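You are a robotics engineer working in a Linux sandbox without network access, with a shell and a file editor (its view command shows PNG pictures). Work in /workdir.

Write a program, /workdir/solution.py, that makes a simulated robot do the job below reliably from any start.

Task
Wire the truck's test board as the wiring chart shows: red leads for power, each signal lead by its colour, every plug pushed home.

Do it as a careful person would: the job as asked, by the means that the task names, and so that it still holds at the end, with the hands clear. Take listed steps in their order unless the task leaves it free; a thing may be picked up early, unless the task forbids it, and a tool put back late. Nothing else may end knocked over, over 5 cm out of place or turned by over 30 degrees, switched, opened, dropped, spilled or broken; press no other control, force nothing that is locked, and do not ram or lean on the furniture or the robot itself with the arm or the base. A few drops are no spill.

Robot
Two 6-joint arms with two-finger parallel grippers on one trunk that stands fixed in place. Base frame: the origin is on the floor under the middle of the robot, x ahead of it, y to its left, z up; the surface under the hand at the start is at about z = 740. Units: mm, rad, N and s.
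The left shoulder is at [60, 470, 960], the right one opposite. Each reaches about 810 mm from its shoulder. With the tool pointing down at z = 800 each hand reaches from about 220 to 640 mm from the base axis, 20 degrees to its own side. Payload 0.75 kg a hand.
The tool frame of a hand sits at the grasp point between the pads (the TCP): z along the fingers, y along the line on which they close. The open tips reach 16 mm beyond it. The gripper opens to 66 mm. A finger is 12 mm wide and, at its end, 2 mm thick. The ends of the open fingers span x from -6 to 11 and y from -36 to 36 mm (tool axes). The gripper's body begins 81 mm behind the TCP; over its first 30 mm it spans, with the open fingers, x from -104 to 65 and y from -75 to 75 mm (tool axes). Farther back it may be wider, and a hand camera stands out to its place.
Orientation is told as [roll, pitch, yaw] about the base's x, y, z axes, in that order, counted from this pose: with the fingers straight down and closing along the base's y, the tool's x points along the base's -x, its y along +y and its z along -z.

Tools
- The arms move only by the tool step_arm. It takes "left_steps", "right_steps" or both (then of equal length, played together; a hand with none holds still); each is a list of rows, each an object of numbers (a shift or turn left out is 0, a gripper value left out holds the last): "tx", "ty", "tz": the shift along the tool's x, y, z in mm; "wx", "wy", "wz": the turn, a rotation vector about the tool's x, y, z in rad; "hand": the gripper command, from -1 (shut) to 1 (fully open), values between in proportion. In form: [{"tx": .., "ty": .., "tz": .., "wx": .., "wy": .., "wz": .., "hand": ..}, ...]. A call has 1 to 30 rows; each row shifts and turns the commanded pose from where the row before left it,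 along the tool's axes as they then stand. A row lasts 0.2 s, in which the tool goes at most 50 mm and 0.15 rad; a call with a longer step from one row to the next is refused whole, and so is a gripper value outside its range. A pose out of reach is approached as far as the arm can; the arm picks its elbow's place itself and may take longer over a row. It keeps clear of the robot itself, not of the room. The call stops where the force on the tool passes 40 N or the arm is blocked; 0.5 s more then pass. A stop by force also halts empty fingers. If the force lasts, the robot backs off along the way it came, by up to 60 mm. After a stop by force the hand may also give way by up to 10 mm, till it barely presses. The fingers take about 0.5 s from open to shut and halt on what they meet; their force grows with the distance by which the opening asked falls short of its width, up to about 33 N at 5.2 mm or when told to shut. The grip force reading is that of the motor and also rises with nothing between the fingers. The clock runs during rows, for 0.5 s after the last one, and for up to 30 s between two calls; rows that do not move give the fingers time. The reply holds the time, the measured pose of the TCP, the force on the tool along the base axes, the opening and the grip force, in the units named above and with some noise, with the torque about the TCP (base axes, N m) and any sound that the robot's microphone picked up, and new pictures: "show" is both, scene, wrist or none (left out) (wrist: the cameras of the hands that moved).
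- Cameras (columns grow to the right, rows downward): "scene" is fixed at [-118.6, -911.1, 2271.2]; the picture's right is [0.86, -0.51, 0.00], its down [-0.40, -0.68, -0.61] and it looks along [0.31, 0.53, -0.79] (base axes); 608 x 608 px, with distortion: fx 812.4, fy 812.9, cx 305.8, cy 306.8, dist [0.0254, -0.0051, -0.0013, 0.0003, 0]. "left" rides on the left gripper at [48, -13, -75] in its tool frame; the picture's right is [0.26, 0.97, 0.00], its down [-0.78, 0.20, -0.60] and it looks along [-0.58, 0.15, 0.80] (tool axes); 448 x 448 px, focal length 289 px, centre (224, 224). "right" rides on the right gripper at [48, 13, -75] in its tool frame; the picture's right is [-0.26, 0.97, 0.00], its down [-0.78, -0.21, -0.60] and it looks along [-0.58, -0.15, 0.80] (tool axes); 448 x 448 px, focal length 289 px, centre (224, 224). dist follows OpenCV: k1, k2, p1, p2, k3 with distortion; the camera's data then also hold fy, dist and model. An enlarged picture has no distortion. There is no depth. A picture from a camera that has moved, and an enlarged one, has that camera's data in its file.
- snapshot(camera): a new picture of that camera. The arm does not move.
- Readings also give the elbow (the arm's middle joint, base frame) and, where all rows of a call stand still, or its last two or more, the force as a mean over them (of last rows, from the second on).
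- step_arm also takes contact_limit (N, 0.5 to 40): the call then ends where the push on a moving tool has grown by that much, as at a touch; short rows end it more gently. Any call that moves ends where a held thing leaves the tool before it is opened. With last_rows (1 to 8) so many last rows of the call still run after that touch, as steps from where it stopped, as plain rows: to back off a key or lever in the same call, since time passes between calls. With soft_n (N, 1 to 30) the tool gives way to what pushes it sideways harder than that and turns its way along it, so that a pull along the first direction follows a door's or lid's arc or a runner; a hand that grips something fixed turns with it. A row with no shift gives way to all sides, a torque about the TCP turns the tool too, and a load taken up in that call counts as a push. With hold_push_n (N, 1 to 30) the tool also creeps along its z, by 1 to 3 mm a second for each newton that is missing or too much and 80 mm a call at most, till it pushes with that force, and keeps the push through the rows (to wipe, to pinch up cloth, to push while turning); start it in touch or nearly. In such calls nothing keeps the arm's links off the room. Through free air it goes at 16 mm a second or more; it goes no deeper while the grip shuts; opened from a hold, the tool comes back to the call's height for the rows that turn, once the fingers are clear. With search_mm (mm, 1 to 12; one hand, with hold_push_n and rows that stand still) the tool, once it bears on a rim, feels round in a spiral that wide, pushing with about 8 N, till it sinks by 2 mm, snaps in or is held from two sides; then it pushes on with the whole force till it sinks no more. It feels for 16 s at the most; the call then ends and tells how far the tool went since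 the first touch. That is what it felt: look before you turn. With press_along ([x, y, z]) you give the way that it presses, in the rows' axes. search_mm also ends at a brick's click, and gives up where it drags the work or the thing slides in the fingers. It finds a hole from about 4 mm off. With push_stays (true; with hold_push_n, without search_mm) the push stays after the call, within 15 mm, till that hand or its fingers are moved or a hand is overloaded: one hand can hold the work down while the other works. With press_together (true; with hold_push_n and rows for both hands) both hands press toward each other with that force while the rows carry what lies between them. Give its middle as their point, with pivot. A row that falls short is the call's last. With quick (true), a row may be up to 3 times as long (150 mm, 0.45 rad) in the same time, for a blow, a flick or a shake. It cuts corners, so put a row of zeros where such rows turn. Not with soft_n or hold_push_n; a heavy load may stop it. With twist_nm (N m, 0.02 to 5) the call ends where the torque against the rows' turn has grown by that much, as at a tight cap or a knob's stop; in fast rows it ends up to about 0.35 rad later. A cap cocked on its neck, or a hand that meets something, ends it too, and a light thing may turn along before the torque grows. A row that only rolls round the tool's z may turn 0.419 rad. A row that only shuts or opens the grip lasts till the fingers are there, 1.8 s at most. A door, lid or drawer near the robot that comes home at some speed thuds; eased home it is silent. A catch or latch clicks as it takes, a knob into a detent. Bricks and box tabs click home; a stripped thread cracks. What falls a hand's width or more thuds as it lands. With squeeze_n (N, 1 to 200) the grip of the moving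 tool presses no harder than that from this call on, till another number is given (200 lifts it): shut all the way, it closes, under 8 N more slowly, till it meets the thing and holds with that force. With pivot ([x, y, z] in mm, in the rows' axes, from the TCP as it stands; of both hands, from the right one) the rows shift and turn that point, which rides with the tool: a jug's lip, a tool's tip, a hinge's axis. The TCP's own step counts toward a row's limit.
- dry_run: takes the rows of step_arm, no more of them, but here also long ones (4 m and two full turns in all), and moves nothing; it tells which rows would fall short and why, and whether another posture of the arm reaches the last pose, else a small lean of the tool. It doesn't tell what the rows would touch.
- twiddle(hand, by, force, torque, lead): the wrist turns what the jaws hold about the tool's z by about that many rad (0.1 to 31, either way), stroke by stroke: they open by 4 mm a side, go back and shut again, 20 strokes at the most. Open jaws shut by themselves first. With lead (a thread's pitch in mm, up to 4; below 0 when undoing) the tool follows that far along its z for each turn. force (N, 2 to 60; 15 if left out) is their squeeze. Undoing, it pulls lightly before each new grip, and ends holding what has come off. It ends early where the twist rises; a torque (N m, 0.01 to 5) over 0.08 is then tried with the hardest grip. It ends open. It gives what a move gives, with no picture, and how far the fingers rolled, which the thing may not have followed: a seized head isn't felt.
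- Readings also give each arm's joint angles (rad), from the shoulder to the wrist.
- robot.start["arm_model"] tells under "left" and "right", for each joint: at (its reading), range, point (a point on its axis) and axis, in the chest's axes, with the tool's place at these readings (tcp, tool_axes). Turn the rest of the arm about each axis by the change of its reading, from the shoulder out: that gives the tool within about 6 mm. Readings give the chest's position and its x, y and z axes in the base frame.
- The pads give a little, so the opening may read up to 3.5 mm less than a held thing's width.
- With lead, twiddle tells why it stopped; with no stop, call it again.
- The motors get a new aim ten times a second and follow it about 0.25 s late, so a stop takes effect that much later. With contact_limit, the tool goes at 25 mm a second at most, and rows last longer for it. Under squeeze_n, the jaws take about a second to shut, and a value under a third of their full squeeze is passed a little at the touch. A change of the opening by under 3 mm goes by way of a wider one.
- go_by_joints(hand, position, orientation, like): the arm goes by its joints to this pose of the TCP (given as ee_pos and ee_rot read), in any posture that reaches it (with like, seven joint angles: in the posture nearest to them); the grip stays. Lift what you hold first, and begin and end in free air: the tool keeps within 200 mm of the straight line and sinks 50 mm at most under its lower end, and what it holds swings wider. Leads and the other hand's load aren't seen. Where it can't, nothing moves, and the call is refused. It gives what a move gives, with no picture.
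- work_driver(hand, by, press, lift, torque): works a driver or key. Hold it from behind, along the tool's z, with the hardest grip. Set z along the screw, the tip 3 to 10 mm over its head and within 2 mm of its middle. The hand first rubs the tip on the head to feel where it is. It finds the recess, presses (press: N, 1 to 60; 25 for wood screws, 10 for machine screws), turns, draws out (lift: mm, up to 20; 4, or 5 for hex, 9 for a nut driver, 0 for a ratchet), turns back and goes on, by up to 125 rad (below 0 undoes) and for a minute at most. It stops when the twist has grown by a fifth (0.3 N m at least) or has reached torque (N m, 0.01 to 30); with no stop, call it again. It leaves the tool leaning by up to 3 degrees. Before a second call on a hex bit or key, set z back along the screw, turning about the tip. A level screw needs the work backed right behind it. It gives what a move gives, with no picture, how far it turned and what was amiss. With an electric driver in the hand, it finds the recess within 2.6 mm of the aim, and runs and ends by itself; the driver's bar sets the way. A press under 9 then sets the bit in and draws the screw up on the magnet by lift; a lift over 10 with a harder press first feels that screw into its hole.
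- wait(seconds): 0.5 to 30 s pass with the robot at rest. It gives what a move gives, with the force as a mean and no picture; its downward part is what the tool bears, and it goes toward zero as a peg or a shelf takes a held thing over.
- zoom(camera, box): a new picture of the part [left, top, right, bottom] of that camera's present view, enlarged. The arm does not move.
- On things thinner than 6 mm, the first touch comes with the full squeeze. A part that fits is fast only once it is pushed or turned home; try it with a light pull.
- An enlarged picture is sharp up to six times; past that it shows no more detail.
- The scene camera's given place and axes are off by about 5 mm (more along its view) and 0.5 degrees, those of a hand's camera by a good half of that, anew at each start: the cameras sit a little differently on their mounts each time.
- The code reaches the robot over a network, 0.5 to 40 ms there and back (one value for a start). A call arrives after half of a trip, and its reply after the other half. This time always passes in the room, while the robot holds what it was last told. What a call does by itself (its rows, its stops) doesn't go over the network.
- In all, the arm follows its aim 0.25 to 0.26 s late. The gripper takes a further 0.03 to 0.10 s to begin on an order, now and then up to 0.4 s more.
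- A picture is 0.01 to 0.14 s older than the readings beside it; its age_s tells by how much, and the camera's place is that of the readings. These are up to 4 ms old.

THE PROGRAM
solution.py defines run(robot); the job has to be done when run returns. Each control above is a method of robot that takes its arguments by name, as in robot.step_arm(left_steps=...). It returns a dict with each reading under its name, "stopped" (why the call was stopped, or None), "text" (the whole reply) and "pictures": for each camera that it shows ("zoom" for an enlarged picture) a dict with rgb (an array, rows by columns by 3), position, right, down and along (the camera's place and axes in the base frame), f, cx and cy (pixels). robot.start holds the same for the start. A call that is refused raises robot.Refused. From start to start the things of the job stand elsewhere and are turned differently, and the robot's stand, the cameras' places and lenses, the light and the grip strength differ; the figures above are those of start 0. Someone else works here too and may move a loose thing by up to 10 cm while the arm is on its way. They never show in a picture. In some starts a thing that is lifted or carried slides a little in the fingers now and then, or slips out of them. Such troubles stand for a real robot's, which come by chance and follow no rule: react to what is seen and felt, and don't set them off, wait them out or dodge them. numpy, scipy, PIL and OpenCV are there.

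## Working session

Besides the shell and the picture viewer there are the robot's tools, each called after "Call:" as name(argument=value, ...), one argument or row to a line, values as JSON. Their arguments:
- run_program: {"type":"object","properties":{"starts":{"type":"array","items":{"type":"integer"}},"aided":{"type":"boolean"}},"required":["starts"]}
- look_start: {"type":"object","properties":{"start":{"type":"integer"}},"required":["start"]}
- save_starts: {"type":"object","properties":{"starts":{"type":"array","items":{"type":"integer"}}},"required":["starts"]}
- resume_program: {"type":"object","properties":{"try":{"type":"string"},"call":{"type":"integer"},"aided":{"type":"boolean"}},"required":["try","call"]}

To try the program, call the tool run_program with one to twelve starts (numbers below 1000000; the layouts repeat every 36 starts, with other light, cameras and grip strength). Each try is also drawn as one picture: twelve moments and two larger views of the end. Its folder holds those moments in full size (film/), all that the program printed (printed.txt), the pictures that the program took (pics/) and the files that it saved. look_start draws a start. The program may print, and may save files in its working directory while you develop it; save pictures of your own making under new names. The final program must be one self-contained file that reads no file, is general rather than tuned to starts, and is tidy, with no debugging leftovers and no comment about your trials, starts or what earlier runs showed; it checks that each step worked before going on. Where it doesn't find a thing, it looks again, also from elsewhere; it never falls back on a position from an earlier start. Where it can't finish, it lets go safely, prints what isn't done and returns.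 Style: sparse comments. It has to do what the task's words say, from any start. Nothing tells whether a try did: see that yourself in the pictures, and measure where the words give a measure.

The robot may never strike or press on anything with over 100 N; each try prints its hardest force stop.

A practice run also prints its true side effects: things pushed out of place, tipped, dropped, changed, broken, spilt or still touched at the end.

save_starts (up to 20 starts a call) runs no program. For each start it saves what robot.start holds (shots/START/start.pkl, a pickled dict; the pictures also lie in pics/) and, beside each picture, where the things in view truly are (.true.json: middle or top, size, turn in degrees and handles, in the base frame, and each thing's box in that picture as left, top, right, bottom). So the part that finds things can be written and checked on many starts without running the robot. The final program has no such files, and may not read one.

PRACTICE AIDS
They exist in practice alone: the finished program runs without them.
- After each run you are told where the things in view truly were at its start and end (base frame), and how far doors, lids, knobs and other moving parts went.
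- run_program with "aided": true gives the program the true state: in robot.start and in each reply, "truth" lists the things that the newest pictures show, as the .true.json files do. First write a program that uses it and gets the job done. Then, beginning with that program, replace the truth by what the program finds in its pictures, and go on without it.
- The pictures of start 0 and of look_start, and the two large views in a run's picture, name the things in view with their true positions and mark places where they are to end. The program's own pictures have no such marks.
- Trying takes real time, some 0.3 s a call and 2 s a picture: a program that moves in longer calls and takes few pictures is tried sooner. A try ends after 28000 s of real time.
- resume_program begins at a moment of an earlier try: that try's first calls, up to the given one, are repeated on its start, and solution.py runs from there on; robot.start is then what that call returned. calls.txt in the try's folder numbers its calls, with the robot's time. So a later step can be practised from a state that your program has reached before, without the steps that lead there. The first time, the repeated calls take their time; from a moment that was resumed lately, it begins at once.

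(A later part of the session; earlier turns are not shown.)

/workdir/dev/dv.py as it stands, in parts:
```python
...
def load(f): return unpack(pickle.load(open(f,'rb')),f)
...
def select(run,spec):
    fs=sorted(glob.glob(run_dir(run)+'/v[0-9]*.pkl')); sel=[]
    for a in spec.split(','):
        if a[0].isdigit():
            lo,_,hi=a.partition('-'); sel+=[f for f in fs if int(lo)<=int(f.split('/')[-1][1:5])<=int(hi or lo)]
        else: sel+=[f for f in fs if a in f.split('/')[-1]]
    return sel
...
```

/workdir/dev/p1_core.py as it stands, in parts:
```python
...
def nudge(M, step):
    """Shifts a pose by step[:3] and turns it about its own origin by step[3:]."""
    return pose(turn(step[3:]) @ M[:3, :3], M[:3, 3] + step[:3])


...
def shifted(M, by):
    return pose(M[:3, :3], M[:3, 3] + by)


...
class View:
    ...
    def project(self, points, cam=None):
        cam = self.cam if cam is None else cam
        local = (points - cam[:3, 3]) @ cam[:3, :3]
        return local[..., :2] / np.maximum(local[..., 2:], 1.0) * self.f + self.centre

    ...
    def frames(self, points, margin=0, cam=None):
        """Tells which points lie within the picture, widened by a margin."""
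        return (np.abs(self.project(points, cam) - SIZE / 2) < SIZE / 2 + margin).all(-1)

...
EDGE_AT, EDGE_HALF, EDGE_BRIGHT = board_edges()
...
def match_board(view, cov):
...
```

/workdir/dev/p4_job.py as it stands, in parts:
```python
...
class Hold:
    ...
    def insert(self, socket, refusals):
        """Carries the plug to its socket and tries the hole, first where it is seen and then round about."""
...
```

View /workdir/out/m.png

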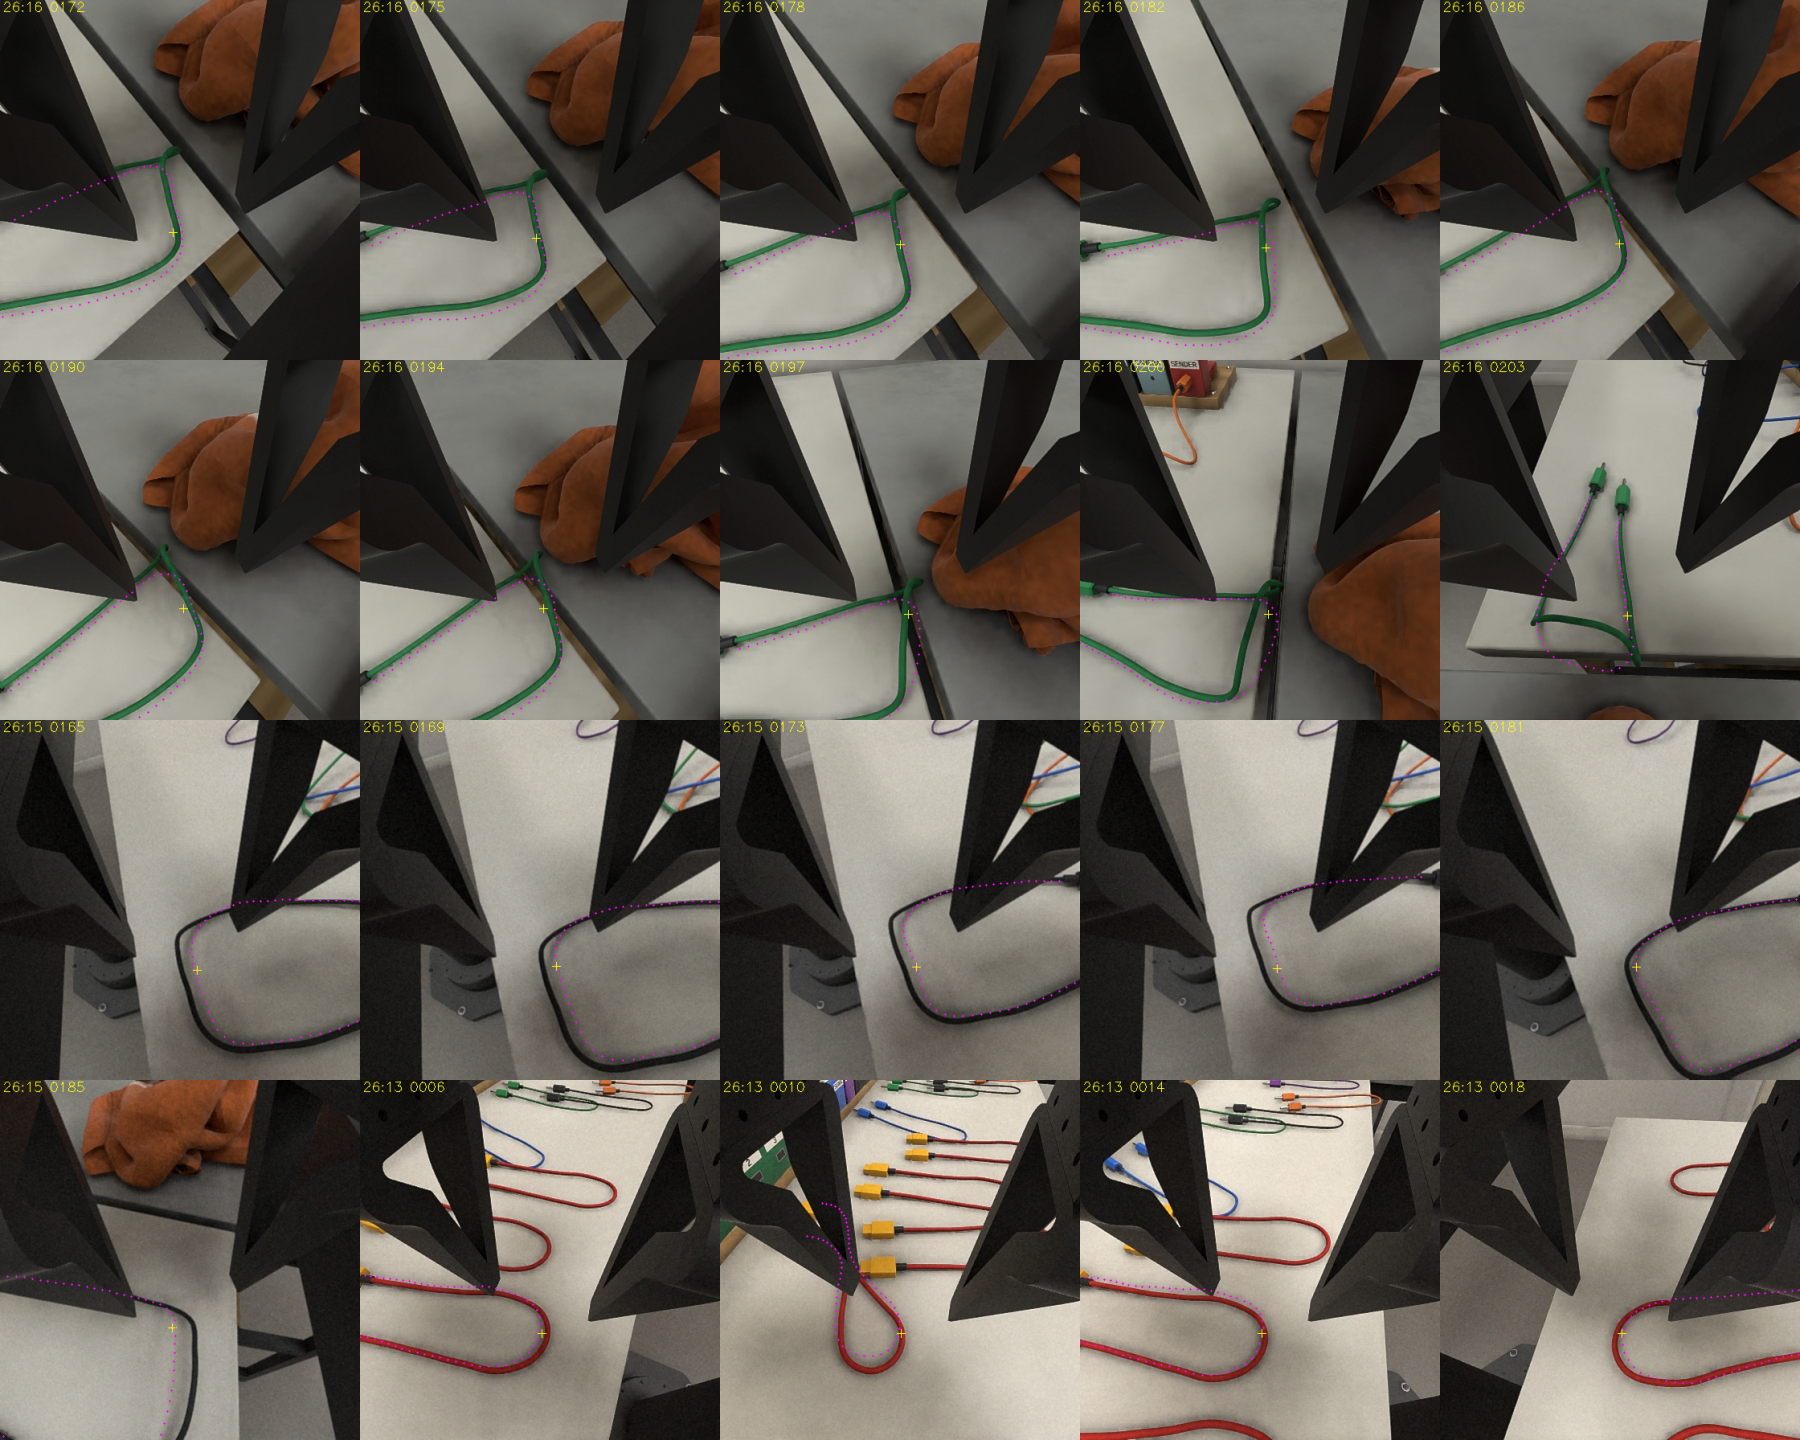

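```bash
cd /workdir/dev; cat > w13.py <<'E'
"""board fit under blur: accept rate, error and false accepts"""
import sys; sys.path.insert(0,'/workdir/dev')
from dv import *
import rp
rng=np.random.default_rng(1)
SIG={'22:0':(.96,.82),'22:1':(.87,.92),'22:7':(.87,.79),'26:14':(.9,.8),'26:17':(.87,.8),'26:18':(.88,.82),'26:13':(.9,.77)}
def err(v,a,b):
    P=EDGE_AT[v.frames(EDGE_AT,0,b)]; s=v.f/np.linalg.norm(P-b[:3,3],axis=1)
    return np.median(np.linalg.norm(v.project(P,a)-v.project(P,b),axis=1)/s)
def blurred(v,s0,s):
    if s>s0: v.rgb=np.clip(cv2.GaussianBlur((v.rgb/255)**2.2,(0,0),np.sqrt(s*s-s0*s0))**(1/2.2)*255+rng.normal(size=v.rgb.shape)*1.5,0,255).astype(np.float32)
cov=np.diag(np.r_[[1.5]*3,[.006]*3]**2)
for tag in sys.argv[1].split(','):
  for s in map(float,sys.argv[2].split(',')):
    R=[]
    for run,sg in SIG.items():
        fs=select(run,tag)
        for f in fs[1::max(len(fs)//7,1)]:
            v=load(f)
            if v.frames(EDGE_AT).sum()<12: continue
            m=match_board(v,cov/4)
            if not m: continue
            ref=m[0]; blurred(v,sg[v.name=='right'],s); v.cam=nudge(ref,np.linalg.cholesky(cov)@rng.normal(size=6)*.7)
            m=match_board(v,cov); r=[m is not None, err(v,m[0],ref) if m else np.nan]
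            bad=0
            for sh in ((0,4,0),(0,0,4),(0,21,0),(0,42,0),(0,0,8),(0,-9,0)):
                v.cam=shifted(ref,np.array(sh,float)); m=match_board(v,cov/30); bad+=m is not None and err(v,m[0],ref)>1.5
            R.append(r+[bad/6])
    R=np.array(R,float); print(tag,s,'n',len(R),'ok %.2f'%R[:,0].mean(),'err',np.nanpercentile(R[:,1],(50,90,100)),'false %.3f'%R[:,2].mean(),flush=True)
E
time (python3 w13.py survey,seats 0,1.3 & python3 w13.py hover,cable 0,1.3; wait)
```

```text
hover 0.0 n 38 ok 0.97 err [0.11 0.52 0.86] false 0.241
hover 1.3 n 38 ok 0.34 err [0.48 0.67 0.78] false 0.022
cable 0.0 n 8 ok 1.00 err [0.09 0.52 0.52] false 0.229
cable 1.3 n 8 ok 0.38 err [1.23 1.37 1.4 ] false 0.042
survey 0.0 n 56 ok 1.00 err [0.05 0.11 0.33] false 0.167
survey 1.3 n 56 ok 0.00 err [nan nan nan] false 0.000
seats 0.0 n 43 ok 1.00 err [0.01 0.02 0.03] false 0.171
seats 1.3 n 43 ok 0.49 err [0.06 0.09 0.1 ] false 0.050
numpy/lib/_nanfunctions_impl.py:1406: RuntimeWarning: All-NaN slice encountered
  return _nanquantile_unchecked(

real	2m47.607s
user	3m38.092s
sys	0m14.481s
```

```bash
cd /workdir; wc -l dev/p*.py dev/dbg.py; cat dev/build.sh; cat dev/p1_core.py
```

```text
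   470 dev/p1_core.py
   223 dev/p1b_arm.py
   375 dev/p2_plugs.py
   407 dev/p3_task.py
   469 dev/p4_job.py
    48 dev/dbg.py
  1992 total
#!/bin/bash
cd /workdir
if [ "$1" = final ]; then cat dev/p1_core.py dev/p1b_arm.py dev/p2_plugs.py dev/p3_task.py dev/p4_job.py | grep -v '#D$' > solution.py
else cat dev/p1_core.py dev/p1b_arm.py dev/p2_plugs.py dev/p3_task.py dev/p4_job.py dev/dbg.py $@ > solution.py; fi
python3 -m py_compile solution.py && wc -l solution.py
"""Wires the test board: finds each lead with the hand cameras, plugs in both ends and checks them.

All places are in the board's frame (mm): the origin is the middle of the row of sockets,
x goes into the board, y to the left and z up.
"""
import collections
import functools
import itertools

import cv2
import numpy as np
from scipy.ndimage import gaussian_filter1d, minimum_filter1d
from scipy.spatial import ConvexHull
from scipy.spatial.transform import Rotation

PITCH = 42.0
TABLE, TABLE_FRONT, TABLE_SIDE = -32.0, -330.0, 519.0
TOP = 22.0
HOUSINGS = [(0, 0, (190, 85, 30)), (1, 1, (88, 92, 102)), (2, 2, (175, 175, 168)), (3, 6, (28, 88, 55)),
            (7, 7, (115, 117, 125)), (8, 10, (35, 70, 150)), (11, 11, (100, 42, 130)), (12, 16, (42, 43, 46)),
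            (17, 17, (52, 58, 75)), (18, 18, (112, 142, 152)), (19, 19, (150, 38, 40))]
POWER_SOCKETS = 10

SIZE = 448
FOCAL = 288.6
DOWN = np.diag([-1.0, 1.0, -1.0])
TIPS = np.array([3.3, 0.0, 16.0])
OPENING = 66.0
JOINTS = [0, 1, 3, 4, 5, 6]
STIFFNESS = np.array([75.0, 185.0, 150.0, 25.0, 100.0, 10.0])
X, Y, Z = np.eye(3)


# ---------------------------------------------------------------- geometry

def turn(vector):
    return cv2.Rodrigues(np.asarray(vector, float))[0]


def turn_of(R):
    return Rotation.from_matrix(R).as_rotvec()


def pose(R, p):
    M = np.eye(4)
    M[:3, :3], M[:3, 3] = R, p
    return M


def inverse(M):
    return pose(M[:3, :3].T, -M[:3, :3].T @ M[:3, 3])


def apply(M, points):
    return np.asarray(points, float) @ M[:3, :3].T + M[:3, 3]


def nudge(M, step):
    """Shifts a pose by step[:3] and turns it about its own origin by step[3:]."""
    return pose(turn(step[3:]) @ M[:3, :3], M[:3, 3] + step[:3])


def gap(A, B):
    """The step that takes pose B to pose A."""
    return np.r_[A[:3, 3] - B[:3, 3], turn_of(A[:3, :3] @ B[:3, :3].T)]


def shifted(M, by):
    return pose(M[:3, :3], M[:3, 3] + by)


def axes(*columns):
    u, _, v = np.linalg.svd(np.array(columns, float).T)
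    return u @ v


def unit(v):
    return v / np.maximum(np.linalg.norm(v, axis=-1, keepdims=True), 1e-9)


def wrap(angle):
    return (angle + np.pi) % (2 * np.pi) - np.pi


def heading_of(M):
    return np.arctan2(M[1, 0], M[0, 0])


def hand_at(point, yaw, lean):
    """The fingertips are at the point and point down, leaning by `lean` toward the heading `yaw`."""
    R = turn(Z * yaw) @ turn(-Y * lean) @ DOWN
    return pose(R, point - R @ TIPS)


def socket_y(k):
    return (9.5 - k) * PITCH


def sample(image, uv):
    count = uv.size // 2
    grid = np.zeros((count // 1024 + 1, 1024, 2), np.float32)
    grid.reshape(-1, 2)[:count] = uv.reshape(-1, 2)
    values = cv2.remap(image, grid, None, cv2.INTER_LINEAR, borderValue=(np.nan,) * 3)
    return values.reshape((-1,) + image.shape[2:])[:count].reshape(uv.shape[:-1] + image.shape[2:])


class View:
    """A picture of a hand camera; `cam` is the camera's pose in the board's frame."""

    def __init__(self, picture, arm):
        self.rgb = np.asarray(picture['rgb'], np.float32)
        self.f = picture['f']
        self.centre = np.array([picture['cx'], picture['cy']]) - 0.5
        self.arm, self.width = arm, arm.width
        self.mount, self.cast, self.even = arm.mount, arm.cast, None
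        self.cam = arm.tool() @ arm.mount
        self.free = self.finger_mask() == 0

    def project(self, points, cam=None):
        cam = self.cam if cam is None else cam
        local = (points - cam[:3, 3]) @ cam[:3, :3]
        return local[..., :2] / np.maximum(local[..., 2:], 1.0) * self.f + self.centre

    def glimpse(self, image, points, steps, cam):
        """The image's values at the points, for each of several steps of the camera."""
        R = (Rotation.from_rotvec(steps[:, 3:]).as_matrix() @ cam[:3, :3]).astype(np.float32)
        local = (np.float32(points - cam[:3, 3]) - np.float32(steps[:, None, :3])) @ R
        return sample(image, local[..., :2] / np.maximum(local[..., 2:], 1) * self.f + self.centre)

    def frames(self, points, margin=0, cam=None):
        """Tells which points lie within the picture, widened by a margin."""
        return (np.abs(self.project(points, cam) - SIZE / 2) < SIZE / 2 + margin).all(-1)

    def rays(self, uv):
        xy = (np.asarray(uv, float) - self.centre) / self.f
        return np.concatenate([xy, np.ones_like(xy[..., :1])], -1) @ self.cam[:3, :3].T

    def on_level(self, uv, z):
        ray = self.rays(uv)
        return self.cam[:3, 3] + ray * (z - self.cam[2, 3]) / np.minimum(ray[..., 2:], -1e-3)

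    def motion(self, points, cam=None):
        """Pixels moved per mm that the points move, as 2 x 3 matrices."""
        cam = self.cam if cam is None else cam
        local = (points - cam[:3, 3]) @ cam[:3, :3]
        depth = np.maximum(local[:, 2, None, None], 1.0)
        return self.f / depth * (cam[:3, :2].T - local[:, :2, None] / depth * cam[:3, 2])

    def finger_mask(self, margin=0.5):
        mask = np.zeros((SIZE, SIZE), np.uint8)
        for side in (1, -1):
            for solid in FINGER:
                points = finger_points(solid, side, self.width)
                hull = cv2.convexHull(np.round(self.project(points, self.mount) * 8).astype(np.int32))
                cv2.fillConvexPoly(mask, hull, 1, shift=3)
        reach = 2 * int(margin * self.f / 90 + 1) + 1
        return cv2.dilate(mask, cv2.getStructuringElement(cv2.MORPH_ELLIPSE, (reach, reach)))

    def cover(self, points):
        """Leaves out of account what the hull of these points hides."""
        mask = np.zeros((SIZE, SIZE), np.uint8)
        cv2.fillConvexPoly(mask, cv2.convexHull(self.project(points).astype(np.int32)), 1)
        self.free = self.free & (mask == 0)

    def masked(self, image):
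        image = image.astype(np.float32)
        image[~self.free] = np.nan
        return image

    def balanced(self):
        """The picture with the table's grey at about one."""
        if self.even is None:
            rgb = self.rgb / self.cast
            grey = rgb.mean(2)[::4, ::4]
            self.even = rgb / np.float32(max(np.percentile(grey, 90), 60))
        return self.even

    def mixed(self, weights):
        return self.masked(self.balanced() @ np.float32(weights))


def strongest(response, offsets):
    """Place and height of each row's peak; the height is zero where there is none."""
    valid = np.isfinite(response).all(1)
    response = np.nan_to_num(response)
    peak = response.argmax(1)
    valid &= (peak > 0) & (peak < response.shape[1] - 1)
    peak = np.clip(peak, 1, response.shape[1] - 2)
    a, b, c = (response[np.arange(len(peak)), peak + k] for k in (-1, 0, 1))
    place = offsets[peak] + 0.5 * (offsets[1] - offsets[0]) * (a - c) / np.minimum(a - 2 * b + c, -1e-6)
    return place, np.where(valid, b, 0.0)


def robust_fit(J, r, noise, prior_mean, prior_info):
    """Solves J x = r with a Gaussian prior, disregarding outliers."""
    x = np.zeros(J.shape[1])
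    for scale in (4.0, 3.0, 2.0, 1.5, 1.5):
        weight = 1 / (1 + ((J @ x - r) / (scale * noise)) ** 2) / noise ** 2
        info = J.T @ (J * weight[:, None])
        x = np.linalg.solve(info + prior_info, J.T @ (weight * r) + prior_info @ prior_mean)
    return x, info, np.abs(J @ x - r) / noise


# ---------------------------------------------------------------- the fingers

# Blade and root of a finger: x from the tip's middle, depth from the gripping face, z.
FINGER = [np.array([[5, 0, 16], [-5, 0, 16], [5, 2, 16], [-5, 2, 16], [16.8, 5.4, -40], [16.5, 26.6, -40],
                    [-30, 7, -56], [-30, 33, -56]], float),
          np.array([[x, y, z] for y in (9, 40) for x, z in
                    ((17, -39), (23, -43), (28, -52), (28, -60), (-30, -56))], float)]


def finger_points(points, side, width):
    points = np.asarray(points, float)
    return np.stack([points[..., 0] + TIPS[0], side * (points[..., 1] + width / 2), points[..., 2]], -1)


def find_mount(view):
    """Finds the camera's true place on the gripper from the outlines of the open fingers."""
    outline = [((4.9, 2, 16), (11, 15.2, -14)), ((4.9, 0, 16), (-4.9, 0, 16)), ((-4.9, 0, 16), (-15.3, 2.9, -14))]
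    points, along, inside = [], [], []
    for side in (1, -1):
        for ends in outline:
            a, b = finger_points(ends, side, view.width)
            for s in np.linspace(0.1, 0.9, 10):
                points.append(a + s * (b - a))
                along.append(unit(b - a))
                inside.append(finger_points((0, 4, -5), side, view.width))
    points, along, inside = np.array(points), np.array(along), np.array(inside)
    bright = np.minimum(view.rgb.max(2), 130)
    mount = nominal = view.arm.nominal_mount
    zoom = view.f / FOCAL
    for reach in (28, 16, 8, 4, 3):
        uv, motion = view.project(points, mount), view.motion(points, mount)
        normal = unit(np.einsum('nij,nj->ni', motion, along))[:, ::-1] * [1, -1]
        normal *= np.sign(((uv - view.project(inside, mount)) * normal).sum(1))[:, None]
        offsets = np.arange(-reach * zoom, reach * zoom, 0.25)
        profile = sample(bright, uv[:, None] + normal[:, None] * offsets[:, None])
        place, height = strongest(gaussian_filter1d(profile, 4, order=1, mode='nearest'), offsets)
        seen = height > 2
        J = -np.einsum('ni,nij->nj', normal, motion)[seen]
        step, _, misfit = robust_fit(J, place[seen], reach * zoom / 10, nominal[:3, 3] - mount[:3, 3], np.eye(3) / 9)
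        mount = shifted(mount, step)
    return mount, np.sum(misfit < 2.5) / len(points)


# ---------------------------------------------------------------- the board

def board_edges():
    """Short pieces of the edges of labels and holes: middle, half length as a vector, bright side."""
    pieces = []

    def outline(middle, u, v, sign):
        for across, along in ((u, v), (-u, v), (v, u), (-v, u)):
            count = max(2, round(np.linalg.norm(along) / (3.5 if sign < 0 else 2)))
            for s in (np.arange(count) + 0.5) / count * 2 - 1:
                pieces.append((middle + across + s * along, 0.8 * along / count, sign * unit(across)))

    for first, last, colour in HOUSINGS:
        if min(colour) < 150:
            middle = (socket_y(first) + socket_y(last)) / 2
            outline(np.array([15.27, middle, 22.25]), 7.15 * X, (16.58 + (last - first) * PITCH / 2) * Y, -1)
        for k in range(first, last + 1):
            hole = socket_y(k) * Y
            if min(colour) < 150:
                outline(hole + 15.15 * Z, 4.06 * Z, 16.58 * Y, -1)
            if k < POWER_SOCKETS:
                outline(hole, 3.21 * Z, 6.56 * Y, 1)
            else:
                for angle in np.arange(6) * np.pi / 3:
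                    out = np.cos(angle) * Z + np.sin(angle) * Y
                    pieces.append((hole + 2.12 * out, 0.4 * np.cross(X, out), out))
    return [np.array(column) for column in zip(*pieces)]


def board_colours():
    points, colours = [], []
    for first, last, colour in HOUSINGS:
        for y in np.arange(socket_y(last) - 14, socket_y(first) + 15, 7.0):
            for z in (-11, -5, 5, 15):
                points.append((0, y, z))
                colours.append((150, 150, 150) if z > 11 else colour)
            for x in (2, 12, 19, 27):
                points.append((x, y, TOP))
                colours.append((185, 185, 185) if 8 < x < 22 else colour)
            points += [(1, y, -25), (-12, y, TABLE)]
            colours += [(115, 92, 58), (140, 140, 136)]
    return np.array(points, float), np.array(colours, np.float32)


EDGE_AT, EDGE_HALF, EDGE_BRIGHT = board_edges()
EDGE_UPRIGHT, EDGE_OF_HOLE = np.abs(EDGE_BRIGHT[:, 1]) > 0.6, EDGE_AT[:, 2] < 8
PAINT_AT, PAINT = board_colours()


def best_of(score, cov, first, brood):
    """Random search for the best step within a Gaussian spread; returns the step and its score."""
    root, rng = np.linalg.cholesky(cov), np.random.default_rng(0)
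    tries = rng.normal(size=(first, len(cov))) * rng.uniform(0.7, 1.8, (first, 1))
    tries[0] = 0
    values = np.zeros(0)
    for k in range(9):
        fresh = tries[len(values):]
        scores = np.concatenate([score(part @ root.T) for part in np.array_split(fresh, len(fresh) // 500 + 1)])
        values = np.r_[values, scores - 0.003 * (fresh ** 2).sum(1)]
        order = np.argsort(-values)[:12]
        spread = 0.35 * 0.7 ** k * rng.uniform(0.2, 1.5, (12 * brood, 1))
        children = np.repeat(tries[order], brood, 0) + spread * rng.normal(size=(12 * brood, len(cov)))
        tries, values = np.vstack([tries[order], children]), values[order]
    return root @ tries[0], values[0]


def match_colours(view, cov, doubt):
    """Rough camera pose from the row of coloured housings."""
    scale = view.f / np.linalg.norm(view.cam[[0, 2], 3])
    image = view.masked(cv2.GaussianBlur(view.rgb, (0, 0), 2.5 * scale))
    near = view.frames(PAINT_AT, 2 * doubt * scale)
    points, paint = PAINT_AT[near], PAINT[near]

    def score(steps):
        seen = view.glimpse(image, points, steps, view.cam)
        valid = np.isfinite(seen[..., 0]).astype(np.float32)
        seen = np.nan_to_num(seen)
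        count = valid.sum(1)[:, None] + 1e-3
        mean_seen, mean_paint = np.ones(len(points), np.float32) @ seen / count, valid @ paint / count
        flat = seen.reshape(len(steps), -1)
        both = flat @ paint.ravel() - (count * mean_seen * mean_paint).sum(1)
        own = np.einsum('ij,ij->i', flat, flat) - (count * mean_seen ** 2).sum(1)
        model = valid @ (paint ** 2).sum(1) - (count * mean_paint ** 2).sum(1)
        return both / np.sqrt(np.abs(own * model) + 1) * (count / (count + 25))[:, 0]

    step, likeness = best_of(score, cov, *((20000, 50) if doubt > 50 else (int(60 * doubt), 5)))
    return nudge(view.cam, step) if likeness > 0.4 else view.cam


def edges_in(view, cam, margin):
    """The pieces of edge that can be made out, a step of 1 mm across each as seen, and its length in pixels."""
    rays = EDGE_AT - cam[:3, 3]
    across = unit(np.cross(rays, EDGE_HALF))
    slant = (across * EDGE_BRIGHT).sum(1)
    scale = view.f / np.maximum(rays @ cam[:3, 2], 1.0)
    chosen = view.frames(EDGE_AT, margin, cam) & (np.abs(slant) * scale > np.where(EDGE_OF_HOLE, 1.5, 0.5))
    return np.flatnonzero(chosen), (across * np.sign(slant)[:, None])[chosen], scale[chosen]


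def search_edges(view, start, cov, doubt):
    """Rough camera pose from the edges: those found count for a pose, those in sight but missing against it."""
    pieces, across, scale = edges_in(view, start, min(doubt * view.f / start[2, 3], 150))
    if len(pieces) < 6:
        return start, 0.0
    grey = view.masked(cv2.GaussianBlur(view.rgb.mean(2), (0, 0), max(0.2 * np.median(scale), 0.5)))
    step = across * np.maximum(0.45, 0.9 / scale)[:, None]
    points = np.vstack([EDGE_AT[pieces] + step, EDGE_AT[pieces] - step])
    weight = (1 + EDGE_UPRIGHT[pieces] + 0.5 * EDGE_OF_HOLE[pieces]).astype(np.float32)
    weight /= 10 + np.sum(weight * np.isfinite(sample(grey, view.project(EDGE_AT[pieces], start))))

    def score(steps):
        bright, dark = np.split(view.glimpse(grey, points, steps, start), 2, axis=1)
        return np.nan_to_num(np.clip(5 * (bright - dark) / (bright + 20), 0, 1) - 0.3) @ weight

    step, value = best_of(score, cov, int(np.clip(150 * doubt ** 2, 1500, 30000)), 30)
    return nudge(start, step), value


def edge_misses(view, cam, reach):
    """For the pieces in sight: how far off each is found (NaN if it is not), and how that changes with the camera."""
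    pieces, across, scale = edges_in(view, cam, -3)
    at, offsets = EDGE_AT[pieces], np.arange(-reach - 0.5, reach + 0.51, 0.1)
    spots = (at[:, None, None] + EDGE_HALF[pieces, None, None] * np.linspace(-1, 1, 5)[:, None, None]
             + across[:, None, None] * offsets[:, None])
    profile = sample(view.masked(view.rgb.mean(2)), view.project(spots, cam)).mean(1)
    response = gaussian_filter1d(profile, 2.0, axis=1, order=1, mode='nearest')[:, 5:-5] * 10
    place, height = strongest(response, offsets[5:-5])
    J, clear = -np.hstack([across, np.cross(at - cam[:3, 3], across)]), np.isfinite(response).all(1)
    return pieces[clear], np.where(height > 15, place, np.nan)[clear], J[clear], scale[clear]


def fit_edges(view, cam, cov):
    """Camera pose and its information matrix from the board's edges, or None if too few of them fit."""
    for reach in (1.2, 0.8, 0.6, 0.6):
        pieces, place, J, scale = edge_misses(view, cam, reach)
        good = np.isfinite(place)
        noise = np.hypot(0.1, 0.25 / scale[good]) * reach / 0.6
        step, info, misfit = robust_fit(J[good], place[good], noise, gap(view.cam, cam), np.linalg.inv(cov))
        cam = nudge(cam, step)
    good[good] = misfit < 1.5
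    judged = good | ~EDGE_OF_HOLE[pieces] | (len(pieces) < 20)
    upright = judged & EDGE_UPRIGHT[pieces]
    view.share = '%d/%d,%d/%d' % (good.sum(), judged.sum(), good[upright].sum(), upright.sum())  #D
    if good.sum() < 0.55 * judged.sum() + 2 or good[upright].sum() < 0.6 * upright.sum() - 1:
        return None
    return cam, info


def match_board(view, cov):
    middle = np.median(EDGE_AT[view.frames(EDGE_AT)], axis=0) - view.cam[:3, 3]
    across = np.cross(np.eye(3), unit(middle))
    moves = np.hstack([across, np.cross(middle, across)])
    doubt = np.sqrt(np.trace(moves @ cov @ moves.T))
    view.doubt = doubt  #D
    if doubt < 4.5 or np.linalg.norm(middle) < 200:
        return fit_edges(view, search_edges(view, view.cam, cov, doubt)[0], cov)
    narrowed = np.linalg.inv(np.linalg.inv(cov) + moves.T @ moves / 2.5 ** 2)
    return fit_edges(view, search_edges(view, match_colours(view, cov, doubt), narrowed, 4.0)[0], cov)


def shows_hole(view, cam, socket):
    pieces, place, _, _ = edge_misses(view, cam, 0.6)
    own = EDGE_OF_HOLE[pieces] & (np.abs(EDGE_AT[pieces, 1] - socket_y(socket)) < 10)
    found = own & (np.abs(place) < 0.35)
    return found.sum() >= max(0.65 * own.sum(), 4) and (found & EDGE_UPRIGHT[pieces]).any()


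class Calibration:
    """Kalman filter for the board's place (x, y, z, yaw) and the joints' reading errors of both arms."""

    def __init__(self):
        self.state = np.r_[500.0, 0.0, 740.0 - TABLE, 0.0, np.zeros(12)]
        joints = [0.012, 0.015, 0.02, 0.05, 0.05, 0.05]
        self.cov = np.diag(np.r_[60.0, 50.0, 3.0, 0.08, joints, joints] ** 2)

    def board(self):
        return pose(turn(Z * self.state[3]), self.state[:3])

    def drift(self, part, travel):
        """Play and sag change with every move."""
        play = np.array([0.001, 0.001, 0.0015, 0.005, 0.004, 0.005])
        change = play ** 2 * (np.minimum(np.abs(travel) / 0.02, 1) ** 2 * 0.3 + 5 * np.abs(travel))
        self.cov[part, part] += np.diag(change + 1e-8)

    def sensitivity(self, view):
        arm, into = view.arm, inverse(self.board())[:3, :3]
        M, J = arm.forward(arm.q + self.state[arm.part])
        J[:3] += np.cross(J[3:].T, M[:3, :3] @ arm.mount[:3, 3]).T
        H = np.zeros((6, len(self.state)))
        H[:3, arm.part], H[3:, arm.part] = into @ J[:3], into @ J[3:]
        H[:3, :3] = -into
        H[:, 3] = -np.r_[np.cross(Z, view.cam[:3, 3]), Z]
        return H

    def sight(self, view, socket=None):
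        """Places the view by the board in it and learns from that; tells whether the board (and socket) was found."""
        if view.frames(EDGE_AT).sum() < 12:
            return False
        H = self.sensitivity(view)
        floor = np.diag(np.r_[[0.1] * 3, [0.0007] * 3] ** 2)
        for doubt in (0.0, 0.025, 0.06):
            spread = self.cov.copy()
            spread[view.arm.part, view.arm.part] += np.diag(doubt * np.array([0.2, 0.2, 0.3, 1, 1, 1])) ** 2
            cov = H @ spread @ H.T + floor
            match = match_board(view, cov)
            if match and (socket is None or shows_hole(view, match[0], socket)):
                break
        else:
            note('  sight failed', view.f // 1, getattr(view, 'share', ''), 'nohole' if match else '')  #D
            return False
        cam, info = match
        view.prior = view.cam, cov  #D
        note('  sight', view.f // 1, doubt, '%.1f' % view.doubt, view.share, 'chi %.1f' % np.sqrt(gap(cam, view.cam) @ np.linalg.solve(cov, gap(cam, view.cam))))  #D
        self.cov = spread
        weight = np.linalg.inv(cov)
        before = self.state.copy()
        for _ in range(3):
            miss = gap(cam, view.cam) + H @ (self.state - before)
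            self.state = before + self.cov @ H.T @ weight @ miss
            view.cam = view.arm.tool() @ view.arm.mount
        known = weight - weight @ np.linalg.inv(weight + info / 3) @ weight
        self.cov = self.cov - self.cov @ H.T @ known @ H @ self.cov
        view.cam = cam
        return True
```

```bash
cd /workdir; cat dev/p1b_arm.py dev/dbg.py
```

```text
# ---------------------------------------------------------------- the arms

class Trail:
    """Learns each joint's friction, and how far the robot's own aim has strayed from the one reckoned here."""

    def __init__(self):
        self.friction = np.array([2, 11, 6, 5, 4, 4]) * 1e-3
        self.noise = np.array([1.2, 1.8, 3, 4, 3, 4]) * 1e-3
        self.cov = np.array([np.diag([3 * n, n]) ** 2 for n in self.noise])

    def wander(self, amount):
        self.cov[:, 0, 0] += self.noise ** 2 * amount

    def learn(self, lag, way, exact):
        """Returns the stray of the aim."""
        stray = np.zeros(6)
        for j in np.flatnonzero(way):
            h = np.array([1, way[j]])
            variance = h @ self.cov[j] @ h + (self.noise[j] + (0 if exact else self.friction[j])) ** 2
            gain = self.cov[j] @ h / variance
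            miss = np.clip(lag[j] - way[j] * self.friction[j], -4 * variance ** 0.5, 4 * variance ** 0.5)
            stray[j], self.friction[j] = gain[0] * miss, max(self.friction[j] + exact * gain[1] * miss, 0)
            self.cov[j] -= np.outer(gain, h @ self.cov[j])
        return stray


class Arm:
    def __init__(self, robot, name, calibration):
        self.robot, self.name, self.calibration = robot, name, calibration
        self.side = s = 1 if name == 'left' else -1
        self.part = slice(4, 10) if name == 'left' else slice(10, 16)
        model = robot.start['arm_model'][name]
        points, self.q = np.array(model['point']), np.array(model['at'])[JOINTS]
        self.shoulder = points[1] + np.round(robot.start['chest position'])
        links = np.diff([points[1], points[3], points[5], model['tcp']], axis=0)
        self.upper, self.fore, self.hand = np.linalg.norm(links, axis=1)
        self.crank = np.arccos(links[0, 2] / self.upper) - self.q[1]
        self.nominal_mount = pose(axes((0.2561 * s, 0.9666, 0), (-0.7756, 0.2055 * s, -0.5968),
                                       (-0.5769, 0.1529 * s, 0.8024)), (48.3, -12.8 * s, -74.6))
        self.mount, self.cast, self.bias = self.nominal_mount, np.ones(3, np.float32), np.zeros(3)
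        self.take(robot.start)
        self.aim, self.lag, self.way, self.trail, self.heard = self.q, np.zeros(6), np.zeros(6), Trail(), ''

    def forward(self, q):
        """The tool's pose in the base frame and its Jacobian."""
        up = -self.side * Z
        base = turn(up * q[0])
        elbow = self.shoulder + self.upper * base @ turn(Y * (q[1] + self.crank)) @ Z
        forearm = base @ turn(Y * (q[1] + q[2])) @ turn(up * q[3])
        wrist = elbow + self.fore * forearm[:, 2]
        R = forearm @ turn(Y * q[4]) @ turn(up * q[5])
        tcp = wrist + self.hand * R[:, 2]
        hinges = np.array([up, base[:, 1], base[:, 1], forearm @ up, forearm[:, 1], R @ up])
        levers = tcp - np.array([self.shoulder, self.shoulder, elbow, wrist, wrist, wrist])
        return pose(R, tcp), np.vstack([np.cross(hinges, levers).T, hinges.T])

    def joints_for(self, target):
        """The joint readings at which the tool truly stands at `target`, or as near as the arm stretches."""
        M = self.calibration.board() @ target
        x, y, z = M[:3, 3] - self.hand * M[:3, 2] - self.shoulder
        a, b = self.upper, self.fore
        bend = np.arccos(np.clip((x * x + y * y + z * z - a * a - b * b) / (2 * a * b), -1, 1))
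        tilt = np.arctan2(np.hypot(x, y), z) - np.arctan2(b * np.sin(bend), a + b * np.cos(bend))
        heading = np.arctan2(y, x)
        W = (turn(Z * heading) @ turn(Y * (tilt + bend))).T @ M[:3, :3]
        q = np.array([heading, tilt - self.crank, bend + self.crank, np.arctan2(W[1, 2], W[0, 2]),
                      np.arccos(np.clip(W[2, 2], -1, 1)), np.arctan2(W[2, 1], -W[2, 0])])
        q[[0, 3, 5]] *= -self.side
        return q - self.calibration.state[self.part]

    def nearness(self, q):
        """By how much the gripper is too near the robot's body (mm); below zero where it is clear."""
        M = self.forward(q)[0]
        x, y, z = apply(M, TIPS)
        fingers = 200 + min(50 * abs(M[0, 1]), 36) + 62 * M[0, 2]
        body = 236 + 14 * (abs(y) > 290) + 30 * max(M[0, 0], 0) + 120 * M[0, 2]
        return max(fingers, body) - x - np.interp(z, (790, 860, 1100), (0, 25, 200))

    def strain(self, target):
        """Zero where the arm is at ease; it grows toward full stretch, a straight wrist, joints' ends and the body."""
        q = self.joints_for(target)
        level = np.array([q[1], -q[2], abs(q[3]), -q[4], q[4], abs(q[5]), -99])
        easy, limit = np.array([[1.0, -0.75, 1.4, -0.55, 1.9, 2.4, -14], [1.17, -0.42, 2.6, -0.12, 2.12, 2.95, -2]])
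        if target[0, 3] + self.calibration.state[0] < 350:
            level[6] = self.nearness(q)
        excess = np.maximum((level - easy) / (limit - easy), 0)
        return 6 * np.sum(excess ** 2) if excess.max() < 1 else np.inf

    def turns_freely(self, start, end):
        """Tells whether the wrist gets from one pose to the other without going the long way round."""
        return abs(self.joints_for(end)[5] - self.joints_for(start)[5]) < 3.3

    def tool(self):
        """The true pose of the tool in the board's frame."""
        return inverse(self.calibration.board()) @ self.forward(self.q + self.calibration.state[self.part])[0]

    def set_reading(self, M, q):
        here, J = self.forward(q)
        weight = np.r_[[0.012] * 3, [2.5] * 3]
        A = J * weight[:, None]
        q = q + np.linalg.solve(A.T @ A + np.eye(6) * 0.5, A.T @ (gap(M, here) * weight))
        self.calibration.drift(self.part, q - self.q)
        self.q = q

    def take(self, reply):
        def get(key):
            return np.array(reply[f'{self.name}_{key}'], float)

        self.set_reading(pose(Rotation.from_euler('xyz', get('ee_rot')).as_matrix() @ DOWN, get('ee_pos')),
                         get('joint angles')[JOINTS])
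        self.width, self.force = float(get('grip_width')), get('contact_force')

    def leg(self, start, end, speed, ease):
        """Joint angles, one set a row, that carry the tool along a straight line while the wrist turns evenly."""
        a, b = self.forward(start)[0], self.forward(end)[0]
        count = int(max(np.linalg.norm(gap(a, b)[:3]) / 20, np.abs(end - start).max() / 0.1)) + 1
        qs, poses, bend = [start], [a], np.zeros(6)
        for s in np.arange(1, count) / count:
            q = start + s * (end - start)
            for _ in range(2):
                M, J = self.forward(q + bend)
                A, miss = J[:3, :3], a[:3, 3] + s * (b - a)[:3, 3] - M[:3, 3]
                bend[:3] += np.linalg.solve(A.T @ A + 400 * np.eye(3), A.T @ miss)
            qs.append(q + bend)
            poses.append(M)
        qs, poses = np.array(qs + [end]), poses + [b]
        steps = np.array([gap(there, here) for here, there in zip(poses, poses[1:])])
        time = np.cumsum(np.max([np.linalg.norm(steps[:, :3], axis=1) / speed, np.linalg.norm(steps[:, 3:], axis=1)
                                 / 0.125, np.abs(np.diff(qs, axis=0)).max(1) / 0.25], 0) + 1e-6)
        rows = np.cumsum([0.6] + [1] * max(int(np.ceil(time[-1] - 0.6 - sum(ease))), 0) + ease)
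        return np.array([np.interp(rows / rows[-1] * time[-1], np.r_[0, time], column) for column in qs.T]).T

    def play(self, aims, opening=None, rest=0, **options):
        """Commands one set of joint angles a row; tells whether all rows ran."""
        rows, here = [], self.forward(self.aim)[0]
        for aim in aims:
            there = self.forward(aim)[0]
            step = gap(there, here)
            parts = int(max(np.linalg.norm(step[:3]) / 49.5, np.linalg.norm(step[3:]) / 0.148)) + 1
            for k in range(parts):
                R = turn(step[3:] * k / parts) @ here[:3, :3]
                values = np.r_[R.T @ step[:3], R.T @ step[3:]] / parts
                rows.append(dict(zip(('tx', 'ty', 'tz', 'wx', 'wy', 'wz'), values.tolist())))
            self.aim, here = aim, there
        rows += [{'tx': 0.0} for _ in range(rest)]
        if opening is not None:
            rows = rows or [{}]
            rows[len(rows) // 2]['hand'] = 2 * min(opening, OPENING) / OPENING - 1
        for first in range(0, len(rows), 30):
            reply = self.robot.step_arm(**{f'{self.name}_steps': rows[first:first + 30]}, **options)
            self.take(reply)
            self.heard += str(reply.get('heard', ''))
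            if reply['stopped'] or any('out of reach' in key for key in reply):
                note('STOP', self.name, reply['stopped'], [k for k in reply if 'reach' in k], self.q, self.force)  #D
                self.aim = self.q
                self.trail.wander(60)
                return False
        return True

    def go(self, *targets, speed=44.0, exact=False, again=False, **options):
        """Moves through poses or joint angles, leading each joint by what it will trail.

        An exact move eases out; made again, it allows for most of the lag that it had before.
        """
        qs, before = [self.q], self.q
        ease = [step / speed for step in (22, 11, 5, 3.5, 3, 2) if step < speed] if exact else [0.5, 0.2]
        for k, target in enumerate(targets):
            end = target if target.ndim == 1 else self.joints_for(target)
            qs.extend(self.leg(qs[-1], end, speed, ease if k == len(targets) - 1 else []))
        extra = (self.lag - self.way * self.trail.friction) * 0.6 * again
        anchor, self.way, aims = qs[0].copy(), np.zeros(6), []
        for q in qs[1:]:
            moves = np.abs(q - anchor) > 6e-4
            self.way[moves], anchor[moves] = np.sign(q - anchor)[moves], q[moves]
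            aims.append(q + self.way * self.trail.friction + extra)
        done = self.play(aims, **options)
        self.moves.append((exact and done, before, qs[-1], self.aim, self.q, self.way.copy(), self.trail.friction.copy()))  #D
        self.trail.wander(min(0.1 + 6 * np.abs(self.q - before).max(), 4))
        if done:
            self.aim = self.aim - self.trail.learn(self.aim - self.q, self.way, exact)
        self.lag = self.aim - self.q
        return done

    def press(self, target, point, force):
        """Goes on from an exact move and aims past the target, so that the soft joints give this force at a point."""
        q = self.joints_for(target)
        M, J = self.forward(q)
        force = self.calibration.board()[:3, :3] @ force
        torques = J.T @ np.r_[force, np.cross(M[:3, :3] @ point, force)] / 1000
        aim = q + self.lag + torques / STIFFNESS
        return self.play([(self.aim + aim) / 2, aim])

    def correct(self, shift):
        """Adds a small shift to the aim."""
        done = self.play([self.aim + self.joints_for(shifted(self.tool(), shift)) - self.joints_for(self.tool())])
        self.lag = self.aim - self.q
        return done

    def relax(self):
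        """Takes the push off the joints."""
        return self.play([self.q])

    def grip(self, opening):
        return self.play([], opening)

    def look(self, box=None):
        if box is None:
            picture = self.robot.snapshot(camera=self.name)['pictures'][self.name]
        else:
            picture = self.robot.zoom(camera=self.name, box=box)['pictures']['zoom']
        cam = pose(axes(picture['right'], picture['down'], picture['along']), picture['position'])
        self.set_reading(cam @ inverse(self.nominal_mount), self.q)
        return View(picture, self)

    def look_at(self, point, size):
        """An enlarged picture, `size` pixels of the whole view wide, around a point."""
        local = apply(inverse(self.tool() @ self.mount), point)
        size = int(np.clip(size, SIZE // 6 + 1, SIZE))
        corner = np.clip(local[:2] / max(local[2], 1.0) * FOCAL + SIZE / 2 - size / 2, 0, SIZE - size)
        left, top = (int(v) for v in corner)
        return self.look([left, top, left + size, top + size])


# ---- debugging aids
import pickle, time
np.set_printoptions(precision=1, suppress=True, linewidth=200)
_count = [0]; _clock = [0.0]; _notes = open('notes.txt', 'w'); _truth = [None]
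Arm.moves = []
def note(*a):
    print('%4.0f v%d' % (_clock[0], _count[0]), *a, file=_notes, flush=True)
def pack(view):
    return dict(png=cv2.imencode('.png', np.clip(view.rgb, 0, 255).astype(np.uint8))[1], bits=np.packbits(view.free), f=view.f, centre=view.centre, cam=view.cam, mount=view.mount, cast=view.cast,
             width=view.width, name=view.arm.name, truth=_truth[0], board=view.arm.calibration.board(), q=view.arm.q, tool=view.arm.tool())
def dump(view, tag, **more):
    _count[0] += 1
    pickle.dump(dict(pack(view), tag=tag, **more), open('v%04d_%s.pkl' % (_count[0], tag), 'wb'))

def chart_picture(planner, goal):
    ch = planner.chart; im = np.clip(np.nan_to_num(ch.even) * 215, 0, 255).astype(np.uint8)[::-1, ::-1].copy()
    px = lambda P: np.round((ch.grid[-1, -1, :2] - np.asarray(P)[..., :2])[..., ::-1]).astype(np.int32)
    for lead in planner.leads:
        c = (255, 0, 255) if goal and lead in goal.movers else (0, 200, 0) if goal and lead is goal.lead else (0, 255, 255)
        for p in px(lead.path[::14]).tolist(): cv2.circle(im, p, 1, c, -1)
        for plug in lead.loose: cv2.line(im, *px(apply(plug.pose, [[18, 0, 0], [30, 0, 0]])).tolist(), c, 2)
        if lead.riders: cv2.putText(im, 'u', px(lead.path[154] - 8).tolist(), 0, .5, (255, 0, 0), 2)
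    if goal: cv2.polylines(im, [px(loop_of(goal.socket))], False, (0, 160, 0), 1)
    cv2.putText(im, '%s %.0fs' % (_count[0], _clock[0]), (5, 410), 0, .7, (255, 255, 0), 2)
    return im
def dump_state(planner, goal):
    _count[0] += 1
    cv2.imwrite('c%04d.jpg' % _count[0], chart_picture(planner, goal)[..., ::-1], [cv2.IMWRITE_JPEG_QUALITY, 92])
    note('leads', ' '.join('%s%s(%.0f,%.0f|%.0f|%s)' % (l.colour[:3], '' if len(l.plugs) == 2 else '1', *l.path[-1], l.cost, ','.join('%.1f/%.0f' % (p.score, p.clutter) for p in l.loose)) for l in planner.leads))
    if goal: note('goal', goal.lead.colour, goal.socket, '%.1f' % goal.cost, [l.colour for l in goal.movers], 'trouble %.1f' % planner.trouble(goal.lead, goal.plug, goal.socket))

class Rec:
    def __init__(self, robot):
        self.robot, self.start, self.Refused, self.log, self.t0 = robot, robot.start, robot.Refused, [], time.time()
    def __getattr__(self, name):
        def call(**kw):
            t = time.time(); r = getattr(self.robot, name)(**kw)
            _clock[0] = r.get('clock', _clock[0]); _truth[0] = r.get('truth', _truth[0])
            if r.get('heard') and r['heard'] != 'snap': note('HEARD', r['heard'])
            self.log.append((name, kw, {k: v for k, v in r.items() if k not in ('pictures', 'text', 'truth')}, time.time() - t))
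            return r
        return call
    def save(self, end=False):
        pickle.dump(({k: v for k, v in self.start.items() if k != 'pictures'}, self.log, Arm.moves), open('log.pkl', 'wb'))
        if not end and _clock[0] > 1900: raise Stuck('dev time cap')
        if end: print('real %.0f s, cpu %.0f s, sim %.0f s, %d calls, home %d' % (time.time() - self.t0, time.process_time(), _clock[0], len(self.log), len(self.job.home)))
```

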